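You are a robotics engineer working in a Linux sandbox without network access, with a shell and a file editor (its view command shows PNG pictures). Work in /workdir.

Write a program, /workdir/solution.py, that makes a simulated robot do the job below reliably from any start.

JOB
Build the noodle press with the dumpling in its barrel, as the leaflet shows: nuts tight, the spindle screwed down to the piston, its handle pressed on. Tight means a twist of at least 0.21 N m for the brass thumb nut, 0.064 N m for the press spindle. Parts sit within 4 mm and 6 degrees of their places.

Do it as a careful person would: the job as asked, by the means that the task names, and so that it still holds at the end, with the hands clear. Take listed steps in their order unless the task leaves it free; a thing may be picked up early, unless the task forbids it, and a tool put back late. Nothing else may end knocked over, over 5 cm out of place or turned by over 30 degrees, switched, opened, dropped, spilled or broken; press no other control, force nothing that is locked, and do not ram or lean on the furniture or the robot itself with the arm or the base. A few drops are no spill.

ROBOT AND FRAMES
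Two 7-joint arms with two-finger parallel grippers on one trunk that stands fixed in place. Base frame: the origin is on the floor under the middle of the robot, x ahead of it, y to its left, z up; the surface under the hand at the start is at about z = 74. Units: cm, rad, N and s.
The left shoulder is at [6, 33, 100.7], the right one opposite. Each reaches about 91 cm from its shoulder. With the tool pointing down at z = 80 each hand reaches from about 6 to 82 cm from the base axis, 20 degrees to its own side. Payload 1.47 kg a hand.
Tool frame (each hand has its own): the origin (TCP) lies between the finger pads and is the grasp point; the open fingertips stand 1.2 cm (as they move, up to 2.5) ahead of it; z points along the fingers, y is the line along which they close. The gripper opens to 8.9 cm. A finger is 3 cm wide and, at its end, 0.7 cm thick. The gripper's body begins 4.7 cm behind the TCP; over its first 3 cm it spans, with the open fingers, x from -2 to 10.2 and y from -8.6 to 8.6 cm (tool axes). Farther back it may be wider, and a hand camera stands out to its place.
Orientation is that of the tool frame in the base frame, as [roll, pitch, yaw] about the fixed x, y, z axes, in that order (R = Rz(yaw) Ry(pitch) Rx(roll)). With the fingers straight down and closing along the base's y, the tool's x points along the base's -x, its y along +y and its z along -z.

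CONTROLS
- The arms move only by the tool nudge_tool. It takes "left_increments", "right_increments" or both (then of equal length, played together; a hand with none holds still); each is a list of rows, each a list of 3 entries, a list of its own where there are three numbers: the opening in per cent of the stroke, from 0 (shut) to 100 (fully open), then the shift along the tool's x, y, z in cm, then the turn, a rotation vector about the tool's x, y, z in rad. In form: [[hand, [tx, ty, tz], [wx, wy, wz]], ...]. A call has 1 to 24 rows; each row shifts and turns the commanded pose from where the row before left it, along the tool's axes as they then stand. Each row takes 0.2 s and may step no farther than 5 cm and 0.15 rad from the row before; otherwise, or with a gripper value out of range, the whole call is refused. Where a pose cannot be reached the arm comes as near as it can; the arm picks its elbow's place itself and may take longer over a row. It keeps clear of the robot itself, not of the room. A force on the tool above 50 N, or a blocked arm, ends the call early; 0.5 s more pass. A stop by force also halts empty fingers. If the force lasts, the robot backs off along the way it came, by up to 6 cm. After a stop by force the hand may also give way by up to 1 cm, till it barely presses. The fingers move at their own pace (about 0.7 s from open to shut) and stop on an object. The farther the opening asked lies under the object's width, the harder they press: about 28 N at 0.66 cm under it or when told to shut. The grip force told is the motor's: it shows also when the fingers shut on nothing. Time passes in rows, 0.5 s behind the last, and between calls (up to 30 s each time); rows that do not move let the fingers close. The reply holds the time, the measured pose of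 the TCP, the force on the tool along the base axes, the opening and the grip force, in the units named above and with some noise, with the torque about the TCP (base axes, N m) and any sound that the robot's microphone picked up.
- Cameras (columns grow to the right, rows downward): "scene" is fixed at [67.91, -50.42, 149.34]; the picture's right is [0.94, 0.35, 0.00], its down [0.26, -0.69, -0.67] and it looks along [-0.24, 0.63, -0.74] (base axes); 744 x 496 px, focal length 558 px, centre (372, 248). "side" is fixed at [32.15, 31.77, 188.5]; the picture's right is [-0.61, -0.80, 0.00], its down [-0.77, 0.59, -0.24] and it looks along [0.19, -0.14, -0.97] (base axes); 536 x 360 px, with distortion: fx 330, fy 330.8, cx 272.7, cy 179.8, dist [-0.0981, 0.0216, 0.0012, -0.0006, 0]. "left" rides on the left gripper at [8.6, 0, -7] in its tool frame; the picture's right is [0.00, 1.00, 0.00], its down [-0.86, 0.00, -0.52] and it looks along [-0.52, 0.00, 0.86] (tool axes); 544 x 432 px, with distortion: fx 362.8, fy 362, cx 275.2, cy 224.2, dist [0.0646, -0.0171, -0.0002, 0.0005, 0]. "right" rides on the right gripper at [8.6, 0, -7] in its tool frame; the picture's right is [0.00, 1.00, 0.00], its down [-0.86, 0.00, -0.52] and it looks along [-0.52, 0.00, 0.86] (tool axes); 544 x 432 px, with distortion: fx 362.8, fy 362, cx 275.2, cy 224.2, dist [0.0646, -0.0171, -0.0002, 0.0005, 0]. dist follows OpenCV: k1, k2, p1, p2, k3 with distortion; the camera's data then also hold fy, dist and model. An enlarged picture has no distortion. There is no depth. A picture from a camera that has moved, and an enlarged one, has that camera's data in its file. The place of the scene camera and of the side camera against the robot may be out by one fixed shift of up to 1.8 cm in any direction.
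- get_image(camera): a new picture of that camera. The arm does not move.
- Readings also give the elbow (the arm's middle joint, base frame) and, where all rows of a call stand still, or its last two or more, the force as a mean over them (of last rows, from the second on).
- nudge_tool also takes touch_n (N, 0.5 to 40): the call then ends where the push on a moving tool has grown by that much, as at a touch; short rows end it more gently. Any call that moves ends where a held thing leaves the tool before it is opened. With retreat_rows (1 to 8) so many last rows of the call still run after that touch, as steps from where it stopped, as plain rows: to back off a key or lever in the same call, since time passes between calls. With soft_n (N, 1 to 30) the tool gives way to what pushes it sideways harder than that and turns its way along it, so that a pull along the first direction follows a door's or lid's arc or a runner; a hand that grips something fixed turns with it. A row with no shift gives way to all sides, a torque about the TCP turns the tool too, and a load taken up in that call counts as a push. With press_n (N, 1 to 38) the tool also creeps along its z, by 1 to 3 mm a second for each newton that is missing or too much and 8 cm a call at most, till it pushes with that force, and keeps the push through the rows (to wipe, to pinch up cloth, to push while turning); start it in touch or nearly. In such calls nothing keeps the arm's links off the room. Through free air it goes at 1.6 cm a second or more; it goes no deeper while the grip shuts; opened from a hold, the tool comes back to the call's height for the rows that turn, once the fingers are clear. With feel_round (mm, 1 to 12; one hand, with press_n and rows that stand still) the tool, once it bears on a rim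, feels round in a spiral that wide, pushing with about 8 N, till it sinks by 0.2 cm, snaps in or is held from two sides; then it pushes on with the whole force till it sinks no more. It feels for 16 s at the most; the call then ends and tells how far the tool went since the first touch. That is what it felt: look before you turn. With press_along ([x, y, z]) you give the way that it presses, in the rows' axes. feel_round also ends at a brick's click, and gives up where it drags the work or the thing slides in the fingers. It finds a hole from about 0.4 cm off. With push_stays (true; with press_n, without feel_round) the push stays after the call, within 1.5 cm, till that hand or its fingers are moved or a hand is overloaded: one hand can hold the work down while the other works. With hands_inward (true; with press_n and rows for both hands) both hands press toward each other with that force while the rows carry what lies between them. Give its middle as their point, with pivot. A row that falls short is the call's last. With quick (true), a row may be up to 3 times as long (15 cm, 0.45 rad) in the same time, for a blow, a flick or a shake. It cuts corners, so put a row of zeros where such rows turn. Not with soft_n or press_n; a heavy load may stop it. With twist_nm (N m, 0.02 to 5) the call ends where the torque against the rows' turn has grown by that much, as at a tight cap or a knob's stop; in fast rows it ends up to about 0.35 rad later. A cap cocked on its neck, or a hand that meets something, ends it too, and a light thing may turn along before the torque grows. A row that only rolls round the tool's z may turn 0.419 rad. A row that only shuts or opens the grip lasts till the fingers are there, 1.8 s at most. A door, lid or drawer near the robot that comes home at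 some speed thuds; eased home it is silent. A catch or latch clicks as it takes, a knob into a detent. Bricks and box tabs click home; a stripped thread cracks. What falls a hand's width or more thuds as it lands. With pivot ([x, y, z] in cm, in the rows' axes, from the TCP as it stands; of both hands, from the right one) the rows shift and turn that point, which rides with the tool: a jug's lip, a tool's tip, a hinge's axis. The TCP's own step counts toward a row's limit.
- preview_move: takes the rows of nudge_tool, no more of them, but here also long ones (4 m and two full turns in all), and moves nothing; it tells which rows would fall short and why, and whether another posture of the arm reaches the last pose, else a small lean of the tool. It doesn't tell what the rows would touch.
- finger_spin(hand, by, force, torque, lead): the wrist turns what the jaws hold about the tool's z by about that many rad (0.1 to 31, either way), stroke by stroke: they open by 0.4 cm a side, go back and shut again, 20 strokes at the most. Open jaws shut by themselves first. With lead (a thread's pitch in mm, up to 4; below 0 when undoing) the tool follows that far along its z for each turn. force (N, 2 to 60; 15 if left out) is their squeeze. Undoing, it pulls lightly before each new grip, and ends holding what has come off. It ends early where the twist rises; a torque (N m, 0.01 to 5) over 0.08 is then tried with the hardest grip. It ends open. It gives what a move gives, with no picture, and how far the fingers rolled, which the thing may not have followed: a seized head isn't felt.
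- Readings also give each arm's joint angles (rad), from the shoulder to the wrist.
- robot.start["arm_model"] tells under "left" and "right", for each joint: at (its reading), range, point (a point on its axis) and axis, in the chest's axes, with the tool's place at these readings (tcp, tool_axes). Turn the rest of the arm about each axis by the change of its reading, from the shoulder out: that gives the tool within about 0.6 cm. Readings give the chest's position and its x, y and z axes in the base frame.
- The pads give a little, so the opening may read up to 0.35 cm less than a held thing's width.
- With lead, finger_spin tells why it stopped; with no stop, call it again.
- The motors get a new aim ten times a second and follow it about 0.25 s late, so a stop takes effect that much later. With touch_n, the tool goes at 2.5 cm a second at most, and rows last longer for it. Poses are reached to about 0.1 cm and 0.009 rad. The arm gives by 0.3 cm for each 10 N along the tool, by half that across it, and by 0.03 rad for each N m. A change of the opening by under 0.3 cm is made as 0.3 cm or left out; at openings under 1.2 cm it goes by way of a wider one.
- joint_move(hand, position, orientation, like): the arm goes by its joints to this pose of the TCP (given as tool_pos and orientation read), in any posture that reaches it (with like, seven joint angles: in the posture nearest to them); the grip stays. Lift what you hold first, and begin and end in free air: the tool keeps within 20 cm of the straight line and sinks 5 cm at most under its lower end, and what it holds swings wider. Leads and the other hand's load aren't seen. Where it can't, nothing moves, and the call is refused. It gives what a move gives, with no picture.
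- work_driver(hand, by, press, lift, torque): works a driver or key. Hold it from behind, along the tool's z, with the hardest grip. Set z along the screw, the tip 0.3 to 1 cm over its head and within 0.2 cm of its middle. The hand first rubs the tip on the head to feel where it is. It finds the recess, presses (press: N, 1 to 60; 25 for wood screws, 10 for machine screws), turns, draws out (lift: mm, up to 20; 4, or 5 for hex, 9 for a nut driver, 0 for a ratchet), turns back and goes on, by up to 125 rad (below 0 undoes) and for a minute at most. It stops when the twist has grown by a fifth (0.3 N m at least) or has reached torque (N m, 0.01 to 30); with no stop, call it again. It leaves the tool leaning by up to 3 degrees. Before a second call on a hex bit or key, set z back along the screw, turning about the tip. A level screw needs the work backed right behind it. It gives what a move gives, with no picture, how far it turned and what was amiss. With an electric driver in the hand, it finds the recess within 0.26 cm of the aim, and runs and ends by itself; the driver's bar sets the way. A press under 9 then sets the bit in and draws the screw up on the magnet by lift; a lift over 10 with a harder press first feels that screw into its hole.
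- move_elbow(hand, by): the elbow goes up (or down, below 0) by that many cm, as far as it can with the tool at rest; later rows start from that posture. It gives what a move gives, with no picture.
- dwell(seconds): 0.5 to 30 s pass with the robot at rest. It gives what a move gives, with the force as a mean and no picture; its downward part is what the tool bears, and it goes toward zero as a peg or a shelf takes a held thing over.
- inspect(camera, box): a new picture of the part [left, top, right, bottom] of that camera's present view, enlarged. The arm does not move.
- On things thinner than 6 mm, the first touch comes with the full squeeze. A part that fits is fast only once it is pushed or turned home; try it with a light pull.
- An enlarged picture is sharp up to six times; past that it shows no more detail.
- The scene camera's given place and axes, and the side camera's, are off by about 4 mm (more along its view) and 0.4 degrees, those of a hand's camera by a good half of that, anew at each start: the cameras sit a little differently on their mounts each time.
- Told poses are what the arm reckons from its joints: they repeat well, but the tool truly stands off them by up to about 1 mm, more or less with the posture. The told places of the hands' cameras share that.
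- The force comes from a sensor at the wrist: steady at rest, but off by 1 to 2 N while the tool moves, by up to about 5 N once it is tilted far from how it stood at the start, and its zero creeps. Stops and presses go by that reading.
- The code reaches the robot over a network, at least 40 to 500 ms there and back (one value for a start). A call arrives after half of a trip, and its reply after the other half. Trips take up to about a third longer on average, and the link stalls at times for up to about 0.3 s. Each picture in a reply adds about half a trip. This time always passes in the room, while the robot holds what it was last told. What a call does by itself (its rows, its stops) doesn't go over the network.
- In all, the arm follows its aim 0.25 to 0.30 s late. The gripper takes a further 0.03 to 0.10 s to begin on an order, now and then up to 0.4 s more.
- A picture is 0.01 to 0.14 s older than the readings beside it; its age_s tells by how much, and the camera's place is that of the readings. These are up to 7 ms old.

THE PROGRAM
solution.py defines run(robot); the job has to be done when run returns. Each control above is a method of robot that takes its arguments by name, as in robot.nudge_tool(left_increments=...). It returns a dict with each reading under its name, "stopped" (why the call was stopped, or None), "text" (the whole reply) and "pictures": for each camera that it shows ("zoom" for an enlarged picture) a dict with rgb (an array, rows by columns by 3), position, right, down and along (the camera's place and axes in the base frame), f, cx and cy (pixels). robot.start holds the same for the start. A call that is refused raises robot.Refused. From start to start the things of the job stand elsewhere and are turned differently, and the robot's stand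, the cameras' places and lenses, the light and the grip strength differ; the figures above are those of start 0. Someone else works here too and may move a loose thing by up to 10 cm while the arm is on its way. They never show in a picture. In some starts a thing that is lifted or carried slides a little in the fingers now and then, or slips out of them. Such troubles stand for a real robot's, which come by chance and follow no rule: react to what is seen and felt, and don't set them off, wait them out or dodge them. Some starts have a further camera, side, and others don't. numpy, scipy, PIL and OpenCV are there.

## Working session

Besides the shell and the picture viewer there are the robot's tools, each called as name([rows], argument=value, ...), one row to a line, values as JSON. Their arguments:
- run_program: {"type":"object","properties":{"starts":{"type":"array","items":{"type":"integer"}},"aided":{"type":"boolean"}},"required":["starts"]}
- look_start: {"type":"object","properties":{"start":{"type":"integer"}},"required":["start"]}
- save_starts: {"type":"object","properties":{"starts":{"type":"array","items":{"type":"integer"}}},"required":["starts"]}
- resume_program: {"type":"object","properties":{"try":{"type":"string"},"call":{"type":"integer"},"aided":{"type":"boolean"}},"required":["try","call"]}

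Start 0 reads:
clock: 0.0
left_tool_pos: [45.91, 22.81, 108.5]
left_orientation: [3.141, 0.0, -3.141]
left_ft_force: [0.0, 0.0, 0.0]
left_ft_torque: [0.0, 0.0, 0.0]
left_width: 8.89
left_gripper_force: 0.0
left_joint angles: [1.117, -0.318, -0.728, 1.934, -0.211, 1.45, -2.702]
left_elbow: [6.71, 39.4, 129.8]
right_tool_pos: [41.91, -19.65, 107.22]
right_orientation: [-3.142, 0.0, 3.141]
right_ft_force: [0.0, 0.0, 0.0]
right_ft_torque: [0.0, 0.0, 0.0]
right_width: 8.89
right_gripper_force: 0.1
right_joint angles: [1.414, -0.531, -0.812, 2.053, -0.379, 1.48, -2.429]
right_elbow: [7.9, -45.21, 127.81]
chest position: [0.0, 0.02, 100.71]
chest axes: [[1.0, 0.0004, 0.0], [-0.0004, 1.0, 0.0], [0.0, 0.0, 1.0]]
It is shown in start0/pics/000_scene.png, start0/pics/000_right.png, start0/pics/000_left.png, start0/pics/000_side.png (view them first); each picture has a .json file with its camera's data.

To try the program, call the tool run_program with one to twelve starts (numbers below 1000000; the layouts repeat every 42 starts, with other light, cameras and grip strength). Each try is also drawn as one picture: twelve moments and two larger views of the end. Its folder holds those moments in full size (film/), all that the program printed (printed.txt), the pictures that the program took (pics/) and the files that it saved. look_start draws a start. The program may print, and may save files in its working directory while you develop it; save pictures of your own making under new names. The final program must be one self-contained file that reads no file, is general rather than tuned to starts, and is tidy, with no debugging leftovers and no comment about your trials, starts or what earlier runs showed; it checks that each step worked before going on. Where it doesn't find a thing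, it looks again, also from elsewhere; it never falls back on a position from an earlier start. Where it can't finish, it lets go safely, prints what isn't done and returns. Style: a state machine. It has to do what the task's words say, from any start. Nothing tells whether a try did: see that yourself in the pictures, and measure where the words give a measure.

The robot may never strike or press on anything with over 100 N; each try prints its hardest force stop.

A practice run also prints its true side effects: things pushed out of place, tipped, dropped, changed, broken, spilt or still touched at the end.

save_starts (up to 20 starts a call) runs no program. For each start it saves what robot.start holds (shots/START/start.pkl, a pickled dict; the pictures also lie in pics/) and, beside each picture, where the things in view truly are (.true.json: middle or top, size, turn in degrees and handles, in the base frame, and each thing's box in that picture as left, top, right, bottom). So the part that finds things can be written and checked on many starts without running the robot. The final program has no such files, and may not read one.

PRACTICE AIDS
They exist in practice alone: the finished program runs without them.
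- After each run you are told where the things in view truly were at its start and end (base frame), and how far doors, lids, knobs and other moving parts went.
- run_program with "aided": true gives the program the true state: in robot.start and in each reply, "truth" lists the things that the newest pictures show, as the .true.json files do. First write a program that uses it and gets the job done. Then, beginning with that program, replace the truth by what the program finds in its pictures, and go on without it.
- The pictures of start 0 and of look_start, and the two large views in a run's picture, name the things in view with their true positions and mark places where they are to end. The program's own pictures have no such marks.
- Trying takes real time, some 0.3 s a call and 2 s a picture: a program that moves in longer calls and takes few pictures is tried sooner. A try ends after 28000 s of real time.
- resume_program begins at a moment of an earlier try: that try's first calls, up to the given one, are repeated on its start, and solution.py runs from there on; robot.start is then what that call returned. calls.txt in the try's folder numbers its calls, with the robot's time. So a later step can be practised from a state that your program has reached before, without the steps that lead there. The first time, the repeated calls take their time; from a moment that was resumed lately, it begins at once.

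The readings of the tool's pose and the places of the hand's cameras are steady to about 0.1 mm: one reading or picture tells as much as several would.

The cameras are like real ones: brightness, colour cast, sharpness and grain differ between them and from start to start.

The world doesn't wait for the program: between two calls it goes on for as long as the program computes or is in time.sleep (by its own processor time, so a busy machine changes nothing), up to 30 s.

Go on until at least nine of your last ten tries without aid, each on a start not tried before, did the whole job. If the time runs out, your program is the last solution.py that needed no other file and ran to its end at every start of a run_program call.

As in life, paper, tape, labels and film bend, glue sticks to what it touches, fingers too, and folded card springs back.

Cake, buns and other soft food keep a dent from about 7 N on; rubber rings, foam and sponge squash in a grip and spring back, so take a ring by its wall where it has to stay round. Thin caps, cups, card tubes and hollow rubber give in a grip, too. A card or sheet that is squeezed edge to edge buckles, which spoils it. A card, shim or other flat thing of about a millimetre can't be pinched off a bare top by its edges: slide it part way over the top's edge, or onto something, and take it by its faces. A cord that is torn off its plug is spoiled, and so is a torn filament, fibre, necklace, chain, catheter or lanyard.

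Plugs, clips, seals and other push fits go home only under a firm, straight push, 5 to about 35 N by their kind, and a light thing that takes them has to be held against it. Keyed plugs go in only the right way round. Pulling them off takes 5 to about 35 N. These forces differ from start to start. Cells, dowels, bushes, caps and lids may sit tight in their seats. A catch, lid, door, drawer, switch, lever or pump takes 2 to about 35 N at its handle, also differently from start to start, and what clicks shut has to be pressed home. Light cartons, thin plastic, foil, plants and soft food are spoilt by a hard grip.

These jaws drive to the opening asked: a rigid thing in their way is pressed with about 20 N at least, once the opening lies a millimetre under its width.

```bash
cd /workdir; ls -laR . | head -50; for f in start0/pics/*.json; do echo $f; cat $f; echo; done; nproc; free -g; python3 -V
```

```text
.:
total 16
drwxr-xr-x  4 agent agent 4096 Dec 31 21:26 .
drwxr-xr-x 22 root  root  4096 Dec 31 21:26 ..
drwxr-xr-x  2 agent agent 4096 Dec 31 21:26 pics
drwxr-xr-x  3 agent agent 4096 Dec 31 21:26 start0

./pics:
total 8
drwxr-xr-x 2 agent agent 4096 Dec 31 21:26 .
drwxr-xr-x 4 agent agent 4096 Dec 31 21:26 ..

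./start0:
total 12
drwxr-xr-x 3 agent agent 4096 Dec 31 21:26 .
drwxr-xr-x 4 agent agent 4096 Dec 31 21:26 ..
drwxr-xr-x 2 agent agent 4096 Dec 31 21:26 pics

./start0/pics:
total 1452
drwxr-xr-x 2 agent agent   4096 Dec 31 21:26 .
drwxr-xr-x 3 agent agent   4096 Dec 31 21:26 ..
-rw-r--r-- 1 agent agent    273 Jan  1  1970 000_left.json
-rw-r--r-- 1 agent agent 368951 Jan  1  1970 000_left.png
-rw-r--r-- 1 agent agent    274 Jan  1  1970 000_right.json
-rw-r--r-- 1 agent agent 259939 Jan  1  1970 000_right.png
-rw-r--r-- 1 agent agent    196 Jan  1  1970 000_scene.json
-rw-r--r-- 1 agent agent 497799 Jan  1  1970 000_scene.png
-rw-r--r-- 1 agent agent    274 Jan  1  1970 000_side.json
-rw-r--r-- 1 agent agent 324866 Jan  1  1970 000_side.png
start0/pics/000_left.json
{"position": [37.28, 22.72, 115.54], "right": [-0.0005, 1.0, -0.0008], "down": [0.8564, 0.0009, 0.5163], "along": [0.5163, -0.0004, -0.8564], "f": 362.8, "cx": 275.2, "cy": 224.2, "fy": 362.0, "dist": [0.0646, -0.0171, -0.0002, 0.0005, 0], "model": "radial", "age_s": 0.04}
start0/pics/000_right.json
{"position": [33.34, -19.63, 114.33], "right": [-0.001, 1.0, -0.0011], "down": [0.8568, 0.0014, 0.5158], "along": [0.5158, -0.0005, -0.8568], "f": 362.8, "cx": 275.2, "cy": 224.2, "fy": 362.0, "dist": [0.0646, -0.0171, -0.0002, 0.0005, 0], "model": "radial", "age_s": 0.033}
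start0/pics/000_scene.json
{"position": [67.91, -50.42, 149.34], "right": [0.9367, 0.3502, 0.0], "down": [0.2595, -0.6942, -0.6713], "along": [-0.2351, 0.6288, -0.7411], "f": 558.0, "cx": 372.0, "cy": 248.0, "age_s": 0.099}
start0/pics/000_side.json
{"position": [32.15, 31.77, 188.5], "right": [-0.6056, -0.7957, 0.0], "down": [-0.7732, 0.5885, -0.2361], "along": [0.1878, -0.143, -0.9717], "f": 330.0, "cx": 272.7, "cy": 179.8, "fy": 330.8, "dist": [-0.0981, 0.0216, 0.0012, -0.0006, 0], "model": "radial", "age_s": 0.111}
2
               total        used        free      shared  buff/cache   available
Mem:               3           0           3           0           0           3
Swap:              0           0           0
Python 3.13.15
```

View /workdir/start0/pics/000_scene.png

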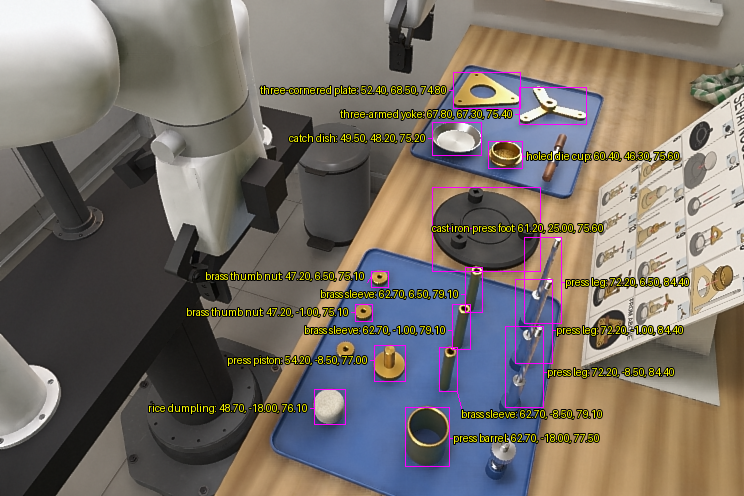

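View /workdir/start0/pics/000_right.png

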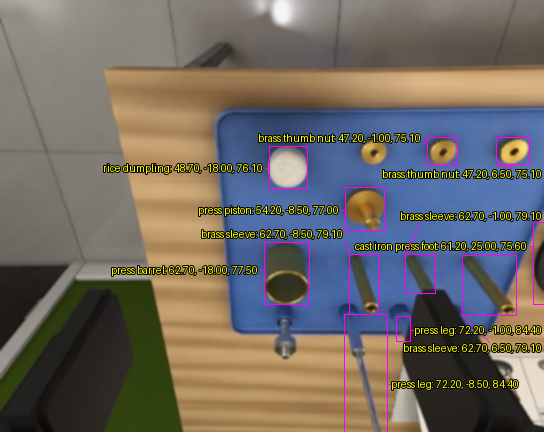

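View /workdir/start0/pics/000_left.png

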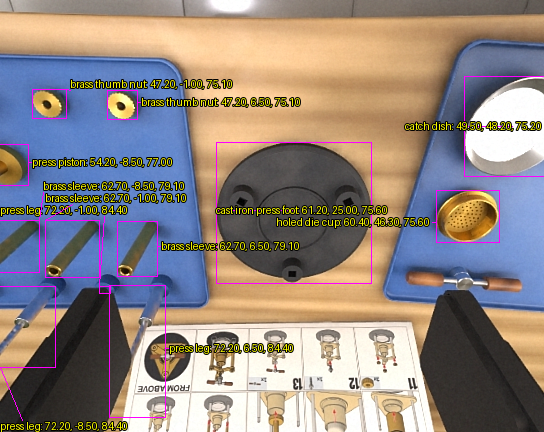

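View /workdir/start0/pics/000_side.png

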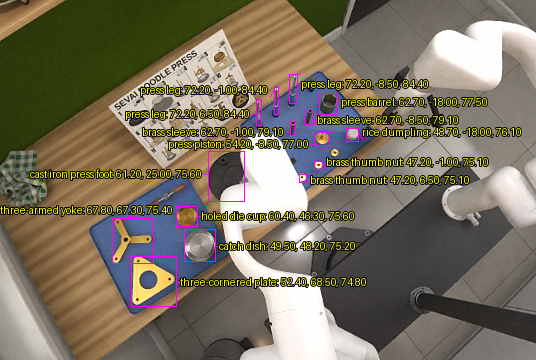

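save_starts(starts=[0,1,2,3,4,5,6,7,8,9,10,11,12,13,14,15,16,17,18,19])

```text
shots/0: start.pkl, pics/000_scene.true.json, pics/000_right.true.json, pics/000_left.true.json, pics/000_side.true.json
shots/1: start.pkl, pics/000_scene.true.json, pics/000_right.true.json, pics/000_left.true.json, pics/000_side.true.json
shots/2: start.pkl, pics/000_scene.true.json, pics/000_right.true.json, pics/000_left.true.json, pics/000_side.true.json
shots/3: start.pkl, pics/000_scene.true.json, pics/000_right.true.json, pics/000_left.true.json, pics/000_side.true.json
shots/4: start.pkl, pics/000_scene.true.json, pics/000_right.true.json, pics/000_left.true.json, pics/000_side.true.json
shots/5: start.pkl, pics/000_scene.true.json, pics/000_right.true.json, pics/000_left.true.json, pics/000_side.true.json
shots/6: start.pkl, pics/000_scene.true.json, pics/000_right.true.json, pics/000_left.true.json, pics/000_side.true.json
shots/7: start.pkl, pics/000_scene.true.json, pics/000_right.true.json, pics/000_left.true.json, pics/000_side.true.json
shots/8: start.pkl, pics/000_scene.true.json, pics/000_right.true.json, pics/000_left.true.json, pics/000_side.true.json
shots/9: start.pkl, pics/000_scene.true.json, pics/000_right.true.json, pics/000_left.true.json, pics/000_side.true.json
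shots/10: start.pkl, pics/000_scene.true.json, pics/000_right.true.json, pics/000_left.true.json, pics/000_side.true.json
shots/11: start.pkl, pics/000_scene.true.json, pics/000_right.true.json, pics/000_left.true.json, pics/000_side.true.json
shots/12: start.pkl, pics/000_scene.true.json, pics/000_right.true.json, pics/000_left.true.json, pics/000_side.true.json
shots/13: start.pkl, pics/000_scene.true.json, pics/000_right.true.json, pics/000_left.true.json, pics/000_side.true.json
shots/14: start.pkl, pics/000_scene.true.json, pics/000_right.true.json, pics/000_left.true.json, pics/000_side.true.json
shots/15: start.pkl, pics/000_scene.true.json, pics/000_right.true.json, pics/000_left.true.json, pics/000_side.true.json
shots/16: start.pkl, pics/000_scene.true.json, pics/000_right.true.json, pics/000_left.true.json, pics/000_side.true.json
shots/17: start.pkl, pics/000_scene.true.json, pics/000_right.true.json, pics/000_left.true.json, pics/000_side.true.json
shots/18: start.pkl, pics/000_scene.true.json, pics/000_right.true.json, pics/000_left.true.json, pics/000_side.true.json
shots/19: start.pkl, pics/000_scene.true.json, pics/000_right.true.json, pics/000_left.true.json, pics/000_side.true.json
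```

```bash
cd /workdir; ls -R shots/0; cat shots/0/pics/000_scene.true.json; echo; cat shots/0/pics/000_left.true.json; python3 -c "
import pickle
d=pickle.load(open('shots/0/start.pkl','rb'))
for k,v in d.items():
    if k=='pictures':
        for c,p in v.items(): print(c,{a:(b.shape if hasattr(b,'shape') else b) for a,b in p.items()})
    else: print(k,repr(v))
"
```

```text
shots/0:
pics
start.pkl

shots/0/pics:
000_left.json
000_left.png
000_left.true.json
000_right.json
000_right.png
000_right.true.json
000_scene.json
000_scene.png
000_scene.true.json
000_side.json
000_side.png
000_side.true.json
{"time_s": 0.0, "things": [{"name": "cast iron press foot", "centre": [61.2, 25.0, 75.6], "size": [19.6, 19.6, 3.2], "yaw": -90.0, "tilt": 0, "foot_top_z": [74.0, 77.2], "box": [432, 187, 540, 271]}, {"name": "catch dish", "centre": [49.5, 48.2, 75.2], "size": [10.4, 10.4, 1.7], "yaw": -94.0, "tilt": 0, "foot_top_z": [74.4, 76.1], "box": [432, 122, 481, 155]}, {"name": "three-cornered plate", "centre": [52.4, 68.5, 74.8], "size": [15.7, 14.0, 0.8], "yaw": -94.0, "tilt": 0, "foot_top_z": [74.4, 75.2], "box": [453, 72, 520, 108]}, {"name": "three-armed yoke", "centre": [67.8, 67.3, 75.4], "size": [15.1, 13.4, 2.0], "yaw": -94.0, "tilt": 0, "foot_top_z": [74.4, 76.4], "box": [519, 87, 586, 124]}, {"name": "press leg", "centre": [72.2, 6.5, 84.4], "size": [1.7, 1.7, 19.9], "yaw": -90.0, "tilt": 0, "foot_top_z": [74.5, 94.4], "box": [524, 237, 561, 323]}, {"name": "brass sleeve", "centre": [62.7, 6.5, 79.1], "size": [1.6, 1.5, 9.5], "yaw": -90.0, "tilt": 0, "foot_top_z": [74.4, 83.9], "box": [465, 267, 482, 312]}, {"name": "press leg", "centre": [72.2, -1.0, 84.4], "size": [1.7, 1.7, 19.9], "yaw": -90.0, "tilt": 0, "foot_top_z": [74.5, 94.4], "box": [515, 279, 552, 363]}, {"name":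 "brass sleeve", "centre": [62.7, -1.0, 79.1], "size": [1.6, 1.5, 9.5], "yaw": -90.0, "tilt": 0, "foot_top_z": [74.4, 83.9], "box": [452, 304, 470, 349]}, {"name": "press leg", "centre": [72.2, -8.5, 84.4], "size": [1.7, 1.7, 19.9], "yaw": -90.0, "tilt": 0, "foot_top_z": [74.5, 94.4], "box": [505, 326, 543, 407]}, {"name": "brass sleeve", "centre": [62.7, -8.5, 79.1], "size": [1.6, 1.5, 9.5], "yaw": -90.0, "tilt": 0, "foot_top_z": [74.4, 83.9], "box": [439, 347, 457, 391]}, {"name": "holed die cup", "centre": [60.4, 46.3, 75.6], "size": [7.0, 7.0, 2.4], "yaw": -94.0, "tilt": 0, "foot_top_z": [74.4, 76.8], "box": [488, 141, 522, 168]}, {"name": "press barrel", "centre": [62.7, -18.0, 77.5], "size": [5.4, 5.4, 6.2], "yaw": -90.0, "tilt": 0, "foot_top_z": [74.4, 80.6], "box": [405, 407, 449, 466]}, {"name": "rice dumpling", "centre": [48.7, -18.0, 76.1], "size": [4.2, 4.2, 3.4], "yaw": -90.0, "tilt": 0, "foot_top_z": [74.4, 77.8], "box": [314, 389, 345, 424]}, {"name": "press piston", "centre": [54.2, -8.5, 77.0], "size": [4.6, 4.6, 5.2], "yaw": -90.0, "tilt": 0, "foot_top_z": [74.4, 79.6], "box": [374, 345, 405, 381]}, {"name": "brass thumb nut", "centre": [47.2, 6.5, 75.1], "size": [2.8, 2.8, 1.4], "yaw": -90.0, "tilt": 0, "foot_top_z": [74.4, 75.8], "box": [371, 271, 388, 287]}, {"name": "brass thumb nut", "centre": [47.2, -1.0, 75.1], "size": [2.8, 2.8, 1.4], "yaw": -90.0, "tilt": 0, "foot_top_z": [74.4, 75.8], "box": [355, 304, 372, 321]}]}
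{"time_s": 0.0, "things": [{"name": "cast iron press foot", "centre": [61.2, 25.0, 75.6], "size": [19.6, 19.6, 3.2], "yaw": -90.0, "tilt": 0, "foot_top_z": [74.0, 77.2], "box": [216, 142, 371, 283]}, {"name": "catch dish", "centre": [49.5, 48.2, 75.2], "size": [10.4, 10.4, 1.7], "yaw": -94.0, "tilt": 0, "foot_top_z": [74.4, 76.1], "box": [464, 76, 561, 176]}, {"name": "three-cornered plate", "centre": [52.4, 68.5, 74.8], "size": [15.7, 14.0, 0.8], "yaw": -94.0, "tilt": 0, "foot_top_z": [74.4, 75.2]}, {"name": "three-armed yoke", "centre": [67.8, 67.3, 75.4], "size": [15.1, 13.4, 2.0], "yaw": -94.0, "tilt": 0, "foot_top_z": [74.4, 76.4]}, {"name": "press leg", "centre": [72.2, 6.5, 84.4], "size": [1.7, 1.7, 19.9], "yaw": -90.0, "tilt": 0, "foot_top_z": [74.5, 94.4], "box": [109, 285, 165, 417]}, {"name": "brass sleeve", "centre": [62.7, 6.5, 79.1], "size": [1.6, 1.5, 9.5], "yaw": -90.0, "tilt": 0, "foot_top_z": [74.4, 83.9], "box": [117, 221, 157, 276]}, {"name": "press leg", "centre": [72.2, -1.0, 84.4], "size": [1.7, 1.7, 19.9], "yaw": -90.0, "tilt": 0, "foot_top_z": [74.5, 94.4], "box": [99, 286, 110, 293]}, {"name": "brass sleeve", "centre": [62.7, -1.0, 79.1], "size": [1.6, 1.5, 9.5], "yaw": -90.0, "tilt": 0, "foot_top_z": [74.4, 83.9], "box": [45, 220, 99, 277]}, {"name": "press leg", "centre": [72.2, -8.5, 84.4], "size": [1.7, 1.7, 19.9], "yaw": -90.0, "tilt": 0, "foot_top_z": [74.5, 94.4], "box": [-10, 286, 55, 367]}, {"name": "brass sleeve", "centre": [62.7, -8.5, 79.1], "size": [1.6, 1.5, 9.5], "yaw": -90.0, "tilt": 0, "foot_top_z": [74.4, 83.9], "box": [-8, 220, 39, 272]}, {"name": "holed die cup", "centre": [60.4, 46.3, 75.6], "size": [7.0, 7.0, 2.4], "yaw": -94.0, "tilt": 0, "foot_top_z": [74.4, 76.8], "box": [436, 190, 499, 242]}, {"name": "press barrel", "centre":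 [62.7, -18.0, 77.5], "size": [5.4, 5.4, 6.2], "yaw": -90.0, "tilt": 0, "foot_top_z": [74.4, 80.6]}, {"name": "rice dumpling", "centre": [48.7, -18.0, 76.1], "size": [4.2, 4.2, 3.4], "yaw": -90.0, "tilt": 0, "foot_top_z": [74.4, 77.8]}, {"name": "press piston", "centre": [54.2, -8.5, 77.0], "size": [4.6, 4.6, 5.2], "yaw": -90.0, "tilt": 0, "foot_top_z": [74.4, 79.6], "box": [-9, 144, 28, 185]}, {"name": "brass thumb nut", "centre": [47.2, 6.5, 75.1], "size": [2.8, 2.8, 1.4], "yaw": -90.0, "tilt": 0, "foot_top_z": [74.4, 75.8], "box": [107, 90, 137, 119]}, {"name": "brass thumb nut", "centre": [47.2, -1.0, 75.1], "size": [2.8, 2.8, 1.4], "yaw": -90.0, "tilt": 0, "foot_top_z": [74.4, 75.8], "box": [32, 89, 66, 118]}]}stopped None
text 'clock: 0.0\nleft_tool_pos: [45.91, 22.81, 108.5]\nleft_orientation: [3.141, 0.0, -3.141]\nleft_ft_force: [0.0, 0.0, 0.0]\nleft_ft_torque: [0.0, 0.0, 0.0]\nleft_width: 8.89\nleft_gripper_force: 0.0\nleft_joint angles: [1.117, -0.318, -0.728, 1.934, -0.211, 1.45, -2.702]\nleft_elbow: [6.71, 39.4, 129.8]\nright_tool_pos: [41.91, -19.65, 107.22]\nright_orientation: [-3.142, 0.0, 3.141]\nright_ft_force: [0.0, 0.0, 0.0]\nright_ft_torque: [0.0, 0.0, 0.0]\nright_width: 8.89\nright_gripper_force: 0.1\nright_joint angles: [1.414, -0.531, -0.812, 2.053, -0.379, 1.48, -2.429]\nright_elbow: [7.9, -45.21, 127.81]\nchest position: [0.0, 0.02, 100.71]\nchest axes: [[1.0, 0.0004, 0.0], [-0.0004, 1.0, 0.0], [0.0, 0.0, 1.0]]'
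clock 0.0
left_tool_pos [45.91, 22.81, 108.5]
left_orientation [3.141, 0.0, -3.141]
left_ft_force [0.0, 0.0, 0.0]
left_ft_torque [0.0, 0.0, 0.0]
left_width 8.89
left_gripper_force 0.0
left_joint angles [1.117, -0.318, -0.728, 1.934, -0.211, 1.45, -2.702]
left_elbow [6.71, 39.4, 129.8]
right_tool_pos [41.91, -19.65, 107.22]
right_orientation [-3.142, 0.0, 3.141]
right_ft_force [0.0, 0.0, 0.0]
right_ft_torque [0.0, 0.0, 0.0]
right_width 8.89
right_gripper_force 0.1
right_joint angles [1.414, -0.531, -0.812, 2.053, -0.379, 1.48, -2.429]
right_elbow [7.9, -45.21, 127.81]
chest position [0.0, 0.02, 100.71]
chest axes [[1.0, 0.0004, 0.0], [-0.0004, 1.0, 0.0], [0.0, 0.0, 1.0]]
scene {'position': (3,), 'right': (3,), 'down': (3,), 'along': (3,), 'f': 558.0, 'cx': 372.0, 'cy': 248.0, 'age_s': 0.099, 'rgb': (496, 744, 3)}
right {'position': (3,), 'right': (3,), 'down': (3,), 'along': (3,), 'f': 362.8, 'cx': 275.2, 'cy': 224.2, 'fy': 362.0, 'dist': (5,), 'model': 'radial', 'age_s': 0.033, 'rgb': (432, 544, 3)}
left {'position': (3,), 'right': (3,), 'down': (3,), 'along': (3,), 'f': 362.8, 'cx': 275.2, 'cy': 224.2, 'fy': 362.0, 'dist': (5,), 'model': 'radial', 'age_s': 0.04, 'rgb': (432, 544, 3)}
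side {'position': (3,), 'right': (3,), 'down': (3,), 'along': (3,), 'f': 330.0, 'cx': 272.7, 'cy': 179.8, 'fy': 330.8, 'dist': (5,), 'model': 'radial', 'age_s': 0.111, 'rgb': (360, 536, 3)}
arm_model {'left': {'at': [1.11614, -0.31817, -0.72745, 1.93452, -0.21084, 1.45019, -2.70212], 'range': [[-3.05433, 3.05433], [-2.02458, 2.05949], [-3.05433, 3.05433], [-0.05236, 3.15905], [-3.05433, 3.05433], [-1.65806, 3.10669], [-3.05433, 3.05433]], 'point': [[6.0, 33.0, 0.0], [6.0, 33.0, 0.0], [1.98, 41.23, 27.83], [6.75, 39.42, 29.06], [39.03, 26.03, 32.49], [39.03, 26.03, 32.49], [45.91, 22.79, 22.79]], 'axis': [[0.0, 0.0, -1.0], [0.8984, 0.4391, 0.0], [0.1373, -0.281, -0.9498], [0.3936, 0.8954, -0.208], [-0.8984, 0.4227, 0.1195], [0.4257, 0.9049, -0.0002], [-0.0007, 0.0005, 1.0]], 'slides': [False, False, False, False, False, False, False], 'tcp': [45.92, 22.78, 7.81], 'tool_axes': [[-1.0, 0.0002, -0.0007], [0.0002, 1.0, -0.0005], [0.0007, -0.0005, -1.0]]}, 'right': {'at': [1.41389, -0.53093, -0.81175, 2.05181, -0.37856, 1.48074, -2.42967], 'range': [[-3.05433, 3.05433], [-2.02458, 2.05949], [-3.05433, 3.05433], [-0.05236, 3.15905], [-3.05433, 3.05433], [-1.65806, 3.10669], [-3.05433, 3.05433]], 'point': [[6.0, -33.0, 0.0], [6.0, -33.0, 0.0], [3.68, -47.65, 25.27], [7.93, -45.17, 27.1], [36.12, -24.63, 31.19], [36.12, -24.63, 31.19], [41.88, -19.67, 21.49]], 'axis': [[0.0, 0.0, 1.0], [-0.9877, 0.1563, 0.0], [-0.0791, -0.5, 0.8624], [-0.582, 0.7255, 0.3673], [0.7541, 0.6505, -0.09], [-0.6532, 0.7571, -0.0008], [0.0005, -0.0007, -1.0]], 'slides': [False, False, False, False, False, False, False], 'tcp': [41.88, -19.68, 6.51], 'tool_axes': [[-1.0, 0.0, -0.0005], [0.0, 1.0, -0.0007], [0.0005, -0.0007, -1.0]]}}
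```

save_starts(starts=[20,21,22,23,24,25,26,27,28,29,30,31,32,33,34,35,36,37,38,39])

```text
shots/20: start.pkl, pics/000_scene.true.json, pics/000_right.true.json, pics/000_left.true.json, pics/000_side.true.json
shots/21: start.pkl, pics/000_scene.true.json, pics/000_right.true.json, pics/000_left.true.json, pics/000_side.true.json
shots/22: start.pkl, pics/000_scene.true.json, pics/000_right.true.json, pics/000_left.true.json, pics/000_side.true.json
shots/23: start.pkl, pics/000_scene.true.json, pics/000_right.true.json, pics/000_left.true.json, pics/000_side.true.json
shots/24: start.pkl, pics/000_scene.true.json, pics/000_right.true.json, pics/000_left.true.json, pics/000_side.true.json
shots/25: start.pkl, pics/000_scene.true.json, pics/000_right.true.json, pics/000_left.true.json, pics/000_side.true.json
shots/26: start.pkl, pics/000_scene.true.json, pics/000_right.true.json, pics/000_left.true.json, pics/000_side.true.json
shots/27: start.pkl, pics/000_scene.true.json, pics/000_right.true.json, pics/000_left.true.json, pics/000_side.true.json
shots/28: start.pkl, pics/000_scene.true.json, pics/000_right.true.json, pics/000_left.true.json, pics/000_side.true.json
shots/29: start.pkl, pics/000_scene.true.json, pics/000_right.true.json, pics/000_left.true.json, pics/000_side.true.json
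shots/30: start.pkl, pics/000_scene.true.json, pics/000_right.true.json, pics/000_left.true.json, pics/000_side.true.json
shots/31: start.pkl, pics/000_scene.true.json, pics/000_right.true.json, pics/000_left.true.json, pics/000_side.true.json
shots/32: start.pkl, pics/000_scene.true.json, pics/000_right.true.json, pics/000_left.true.json, pics/000_side.true.json
shots/33: start.pkl, pics/000_scene.true.json, pics/000_right.true.json, pics/000_left.true.json, pics/000_side.true.json
shots/34: start.pkl, pics/000_scene.true.json, pics/000_right.true.json, pics/000_left.true.json, pics/000_side.true.json
shots/35: start.pkl, pics/000_scene.true.json, pics/000_right.true.json, pics/000_left.true.json, pics/000_side.true.json
shots/36: start.pkl, pics/000_scene.true.json, pics/000_right.true.json, pics/000_left.true.json, pics/000_side.true.json
shots/37: start.pkl, pics/000_scene.true.json, pics/000_right.true.json, pics/000_left.true.json, pics/000_side.true.json
shots/38: start.pkl, pics/000_scene.true.json, pics/000_right.true.json, pics/000_left.true.json, pics/000_side.true.json
shots/39: start.pkl, pics/000_scene.true.json, pics/000_right.true.json, pics/000_left.true.json, pics/000_side.true.json
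```

save_starts(starts=[40,41])

```text
shots/40: start.pkl, pics/000_scene.true.json, pics/000_right.true.json, pics/000_left.true.json, pics/000_side.true.json
shots/41: start.pkl, pics/000_scene.true.json, pics/000_right.true.json, pics/000_left.true.json, pics/000_side.true.json
```

```bash
cd /workdir; mkdir -p tools v; cat > tools/mont.py <<'E'
import sys
from PIL import Image, ImageDraw
def mont(files,out,cols,w=None,labels=None):
    ims=[Image.open(f).convert('RGB') if isinstance(f,str) else f for f in files]
    if w is None: w=ims[0].width
    ims=[i.resize((w,int(i.height*w/i.width)),Image.LANCZOS) for i in ims]
    h=max(i.height for i in ims)
    rows=(len(ims)+cols-1)//cols
    M=Image.new('RGB',(cols*w,rows*h))
    for k,i in enumerate(ims):
        if labels: ImageDraw.Draw(i).text((3,3),str(labels[k]),fill=(255,0,255))
        M.paste(i,((k%cols)*w,(k//cols)*h))
    M.save(out)
if __name__=='__main__':
    mont(sys.argv[4:],sys.argv[1],int(sys.argv[2]),int(sys.argv[3]),[ '/'.join(s.split('/')[-3:]) for s in sys.argv[4:]])
E
python3 tools/mont.py v/a.png 3 620 shots/{0..8}/pics/000_scene.png
python3 - <<'E'
import json,glob,pickle
for s in range(40):
    d=pickle.load(open(f'shots/{s}/start.pkl','rb'))
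    T={}
    for f in glob.glob(f'shots/{s}/pics/*.true.json'):
        for t in json.load(open(f))['things']:
            T[(t['name'],tuple(t['centre']))]=t
    print(s,list(d['pictures']),d['left_tool_pos'],d['right_tool_pos'],d['chest position'],len(T))
    if s<4:
        for k,t in sorted(T.items()): print('    ',t['name'],t['centre'],t['size'],t['yaw'],t['foot_top_z'],[x for x in t if x not in('name','centre','size','yaw','tilt','foot_top_z','box')])
E
```

```text
0 ['scene', 'right', 'left', 'side'] [45.91, 22.81, 108.5] [41.91, -19.65, 107.22] [0.0, 0.02, 100.71] 16
     brass sleeve [62.7, -8.5, 79.1] [1.6, 1.5, 9.5] -90.0 [74.4, 83.9] []
     brass sleeve [62.7, -1.0, 79.1] [1.6, 1.5, 9.5] -90.0 [74.4, 83.9] []
     brass sleeve [62.7, 6.5, 79.1] [1.6, 1.5, 9.5] -90.0 [74.4, 83.9] []
     brass thumb nut [47.2, -1.0, 75.1] [2.8, 2.8, 1.4] -90.0 [74.4, 75.8] []
     brass thumb nut [47.2, 6.5, 75.1] [2.8, 2.8, 1.4] -90.0 [74.4, 75.8] []
     cast iron press foot [61.2, 25.0, 75.6] [19.6, 19.6, 3.2] -90.0 [74.0, 77.2] []
     catch dish [49.5, 48.2, 75.2] [10.4, 10.4, 1.7] -94.0 [74.4, 76.1] []
     holed die cup [60.4, 46.3, 75.6] [7.0, 7.0, 2.4] -94.0 [74.4, 76.8] []
     press barrel [62.7, -18.0, 77.5] [5.4, 5.4, 6.2] -90.0 [74.4, 80.6] []
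     press leg [72.2, -8.5, 84.4] [1.7, 1.7, 19.9] -90.0 [74.5, 94.4] []
     press leg [72.2, -1.0, 84.4] [1.7, 1.7, 19.9] -90.0 [74.5, 94.4] []
     press leg [72.2, 6.5, 84.4] [1.7, 1.7, 19.9] -90.0 [74.5, 94.4] []
     press piston [54.2, -8.5, 77.0] [4.6, 4.6, 5.2] -90.0 [74.4, 79.6] []
     rice dumpling [48.7, -18.0, 76.1] [4.2, 4.2, 3.4] -90.0 [74.4, 77.8] []
     three-armed yoke [67.8, 67.3, 75.4] [15.1, 13.4, 2.0] -94.0 [74.4, 76.4] []
     three-cornered plate [52.4, 68.5, 74.8] [15.7, 14.0, 0.8] -94.0 [74.4, 75.2] []
1 ['scene', 'right', 'left', 'side'] [44.93, 10.93, 104.71] [41.05, -27.66, 105.5] [-0.0, 0.01, 100.71] 16
     brass sleeve [57.7, -23.5, 79.1] [1.6, 1.5, 9.5] -90.0 [74.4, 83.9] []
     brass sleeve [57.7, -16.0, 79.1] [1.6, 1.5, 9.5] -90.0 [74.4, 83.9] []
     brass sleeve [57.7, -8.5, 79.1] [1.6, 1.5, 9.5] -90.0 [74.4, 83.9] []
     brass thumb nut [42.2, -16.0, 75.1] [2.8, 2.8, 1.4] -90.0 [74.4, 75.8] []
     brass thumb nut [42.2, -8.5, 75.1] [2.8, 2.8, 1.4] -90.0 [74.4, 75.8] []
     cast iron press foot [56.2, 10.0, 75.6] [19.6, 19.6, 3.2] -90.0 [74.0, 77.2] []
     catch dish [45.7, 30.0, 75.2] [10.4, 10.4, 1.7] -90.0 [74.4, 76.1] []
     holed die cup [56.7, 29.0, 75.6] [7.0, 7.0, 2.4] -90.0 [74.4, 76.8] []
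     press barrel [57.7, -33.0, 77.5] [5.4, 5.4, 6.2] -90.0 [74.4, 80.6] []
     press leg [67.2, -23.5, 84.4] [1.7, 1.7, 19.9] -90.0 [74.5, 94.4] []
     press leg [67.2, -16.0, 84.4] [1.7, 1.7, 19.9] -90.0 [74.5, 94.4] []
     press leg [67.2, -8.5, 84.4] [1.7, 1.7, 19.9] -90.0 [74.5, 94.4] []
     press piston [49.2, -23.5, 77.0] [4.6, 4.6, 5.2] -90.0 [74.4, 79.6] []
     rice dumpling [43.7, -33.0, 76.1] [4.2, 4.2, 3.4] -90.0 [74.4, 77.8] []
     three-armed yoke [62.5, 50.5, 75.4] [15.1, 13.4, 2.0] -90.0 [74.4, 76.4] []
     three-cornered plate [47.0, 50.5, 74.8] [15.7, 14.0, 0.8] -90.0 [74.4, 75.2] []
2 ['scene', 'right', 'left', 'side'] [44.92, 11.23, 101.29] [40.49, -22.46, 103.76] [-0.01, -0.0, 100.7] 16
     brass sleeve [62.7, -18.5, 79.1] [1.6, 1.5, 9.5] -90.0 [74.4, 83.9] []
     brass sleeve [62.7, -11.0, 79.1] [1.6, 1.5, 9.5] -90.0 [74.4, 83.9] []
     brass sleeve [62.7, -3.5, 79.1] [1.6, 1.5, 9.5] -90.0 [74.4, 83.9] []
     brass thumb nut [47.2, -11.0, 75.1] [2.8, 2.8, 1.4] -90.0 [74.4, 75.8] []
     brass thumb nut [47.2, -3.5, 75.1] [2.8, 2.8, 1.4] -90.0 [74.4, 75.8] []
     cast iron press foot [61.2, 15.0, 75.6] [19.6, 19.6, 3.2] -90.0 [74.0, 77.2] []
     catch dish [51.1, 36.1, 75.2] [10.4, 10.4, 1.7] -88.0 [74.4, 76.1] []
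     holed die cup [62.1, 35.5, 75.6] [7.0, 7.0, 2.4] -88.0 [74.4, 76.8] []
     press barrel [62.7, -28.0, 77.5] [5.4, 5.4, 6.2] -90.0 [74.4, 80.6] []
     press leg [72.2, -18.5, 84.4] [1.7, 1.7, 19.9] -90.0 [74.5, 94.4] []
     press leg [72.2, -11.0, 84.4] [1.7, 1.7, 19.9] -90.0 [74.5, 94.4] []
     press leg [72.2, -3.5, 84.4] [1.7, 1.7, 19.9] -90.0 [74.5, 94.4] []
     press piston [54.2, -18.5, 77.0] [4.6, 4.6, 5.2] -90.0 [74.4, 79.6] []
     rice dumpling [48.7, -28.0, 76.1] [4.2, 4.2, 3.4] -90.0 [74.4, 77.8] []
     three-armed yoke [67.2, 57.2, 75.4] [15.1, 13.4, 2.0] -88.0 [74.4, 76.4] []
     three-cornered plate [51.7, 56.6, 74.8] [15.7, 14.0, 0.8] -88.0 [74.4, 75.2] []
3 ['scene', 'right', 'left', 'side'] [40.18, 22.84, 107.7] [44.22, -13.41, 102.99] [0.01, -0.0, 100.69] 16
     brass sleeve [62.6, -8.6, 79.1] [1.6, 1.5, 9.5] -91.0 [74.4, 83.9] []
     brass sleeve [62.7, -1.1, 79.1] [1.6, 1.5, 9.5] -91.0 [74.4, 83.9] []
     brass sleeve [62.8, 6.4, 79.1] [1.6, 1.5, 9.5] -91.0 [74.4, 83.9] []
     brass thumb nut [47.2, -1.0, 75.1] [2.8, 2.8, 1.4] -91.0 [74.4, 75.8] []
     brass thumb nut [47.3, 6.5, 75.1] [2.8, 2.8, 1.4] -91.0 [74.4, 75.8] []
     cast iron press foot [61.2, 25.0, 75.6] [19.6, 19.6, 3.2] -90.0 [74.0, 77.2] []
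     catch dish [49.8, 46.4, 75.2] [10.4, 10.4, 1.7] -92.0 [74.4, 76.1] []
     holed die cup [60.8, 45.0, 75.6] [7.0, 7.0, 2.4] -92.0 [74.4, 76.8] []
     press barrel [62.5, -18.1, 77.5] [5.4, 5.4, 6.2] -91.0 [74.4, 80.6] []
     press leg [72.1, -8.7, 84.4] [1.7, 1.7, 19.9] -91.0 [74.5, 94.4] []
     press leg [72.2, -1.2, 84.4] [1.7, 1.7, 19.9] -91.0 [74.5, 94.4] []
     press leg [72.3, 6.3, 84.4] [1.7, 1.7, 19.9] -91.0 [74.5, 94.4] []
     press piston [54.1, -8.5, 77.0] [4.6, 4.6, 5.2] -91.0 [74.4, 79.6] []
     rice dumpling [48.5, -18.0, 76.1] [4.2, 4.2, 3.4] -91.0 [74.4, 77.8] []
     three-armed yoke [67.2, 66.3, 75.4] [15.1, 13.4, 2.0] -92.0 [74.4, 76.4] []
     three-cornered plate [51.7, 66.8, 74.8] [15.7, 14.0, 0.8] -92.0 [74.4, 75.2] []
4 ['scene', 'right', 'left', 'side'] [39.38, 24.32, 108.14] [37.88, -9.79, 108.24] [-0.01, 0.0, 100.71] 16
5 ['scene', 'right', 'left', 'side'] [42.23, 18.91, 107.85] [36.65, -13.82, 107.88] [0.0, 0.0, 100.69] 16
6 ['scene', 'right', 'left', 'side'] [38.14, 8.86, 108.72] [48.99, -30.99, 103.82] [-0.01, 0.01, 100.7] 16
7 ['scene', 'right', 'left', 'side'] [43.91, 14.47, 104.12] [44.73, -22.9, 101.57] [0.03, -0.0, 100.71] 16
8 ['scene', 'right', 'left', 'side'] [37.81, 10.26, 107.23] [41.05, -21.35, 104.44] [-0.02, 0.01, 100.71] 16
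9 ['scene', 'right', 'left', 'side'] [36.85, 13.18, 108.63] [42.16, -19.16, 102.63] [-0.01, -0.01, 100.72] 16
10 ['scene', 'right', 'left', 'side'] [41.73, 20.03, 108.64] [42.83, -17.52, 106.15] [-0.0, -0.0, 100.71] 16
11 ['scene', 'right', 'left', 'side'] [45.42, 8.87, 102.71] [53.52, -34.39, 100.38] [0.02, -0.0, 100.7] 16
12 ['scene', 'right', 'left', 'side'] [45.28, 9.63, 98.79] [41.15, -21.15, 102.12] [0.01, -0.03, 100.69] 16
13 ['scene', 'right', 'left', 'side'] [41.76, 19.95, 108.87] [44.63, -12.34, 99.18] [0.02, -0.0, 100.72] 16
14 ['scene', 'right', 'left', 'side'] [43.97, 14.26, 105.44] [41.76, -19.92, 103.23] [0.0, 0.01, 100.7] 16
15 ['scene', 'right', 'left', 'side'] [43.23, 16.47, 99.28] [40.66, -22.1, 108.89] [-0.0, 0.02, 100.69] 16
16 ['scene', 'right', 'left', 'side'] [44.17, 13.82, 106.3] [36.55, -14.2, 108.75] [-0.0, 0.01, 100.69] 16
17 ['scene', 'right', 'left', 'side'] [45.76, 6.92, 102.64] [49.63, -41.06, 99.58] [-0.0, 0.0, 100.72] 16
18 ['scene', 'right', 'left', 'side'] [41.69, 20.14, 107.6] [57.46, -25.21, 99.6] [0.01, -0.01, 100.7] 16
19 ['scene', 'right', 'left', 'side'] [45.01, 28.77, 100.16] [56.04, -22.94, 98.53] [0.0, -0.0, 100.7] 16
20 ['scene', 'right', 'left', 'side'] [49.14, 19.81, 98.69] [43.55, -15.72, 106.65] [-0.0, 0.0, 100.7] 16
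21 ['scene', 'right', 'left', 'side'] [37.33, 11.83, 108.06] [39.59, -23.94, 104.24] [0.0, 0.01, 100.71] 16
22 ['scene', 'right', 'left', 'side'] [44.0, 14.27, 98.47] [38.41, -25.84, 108.93] [0.0, 0.0, 100.7] 16
23 ['scene', 'right', 'left', 'side'] [45.39, 9.08, 105.16] [42.27, -18.83, 102.46] [0.0, 0.0, 100.7] 16
24 ['scene', 'right', 'left', 'side'] [41.49, 20.52, 102.51] [43.52, -15.9, 104.96] [0.01, 0.0, 100.7] 16
25 ['scene', 'right', 'left', 'side'] [38.76, 5.52, 108.87] [39.69, -23.91, 107.41] [0.0, -0.0, 100.7] 16
26 ['scene', 'right', 'left', 'side'] [39.93, 23.46, 103.54] [56.62, -24.62, 100.14] [0.0, -0.0, 100.69] 16
27 ['scene', 'right', 'left', 'side'] [45.32, 9.24, 102.52] [42.39, -18.7, 104.05] [0.01, -0.01, 100.68] 16
28 ['scene', 'right', 'left', 'side'] [51.64, 8.56, 106.2] [38.58, -25.55, 108.91] [-0.0, 0.02, 100.7] 16
29 ['scene', 'right', 'left', 'side'] [38.85, 4.84, 105.1] [38.17, -26.17, 108.92] [0.01, 0.01, 100.7] 16
30 ['scene', 'right', 'left', 'side'] [41.11, 21.22, 102.75] [43.18, -16.62, 103.08] [-0.01, 0.0, 100.7] 16
31 ['scene', 'right', 'left', 'side'] [49.84, 10.76, 102.86] [37.89, -26.52, 106.03] [-0.0, -0.03, 100.7] 16
32 ['scene', 'right', 'left', 'side'] [37.6, 26.94, 107.51] [43.95, -14.47, 101.12] [0.01, -0.01, 100.7] 16
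33 ['scene', 'right', 'left', 'side'] [45.09, 10.42, 100.14] [44.43, -34.17, 104.16] [-0.0, -0.0, 100.69] 16
34 ['scene', 'right', 'left', 'side'] [45.23, 9.84, 103.75] [42.47, -32.31, 105.62] [0.01, 0.02, 100.7] 16
35 ['scene', 'right', 'left', 'side'] [57.69, 33.44, 98.41] [44.4, -13.04, 104.06] [0.01, -0.01, 100.7] 16
36 ['scene', 'right', 'left', 'side'] [37.97, 9.49, 106.66] [55.26, -36.48, 98.64] [0.01, 0.01, 100.72] 16
37 ['scene', 'right', 'left', 'side'] [39.08, 24.79, 107.18] [38.09, -9.11, 107.41] [-0.01, -0.0, 100.69] 16
38 ['scene', 'right', 'left', 'side'] [40.26, 22.79, 108.23] [60.38, -26.35, 98.55] [-0.01, -0.01, 100.7] 16
39 ['scene', 'right', 'left', 'side'] [43.25, 16.47, 102.71] [40.72, -21.99, 107.34] [-0.03, 0.01, 100.68] 16
```

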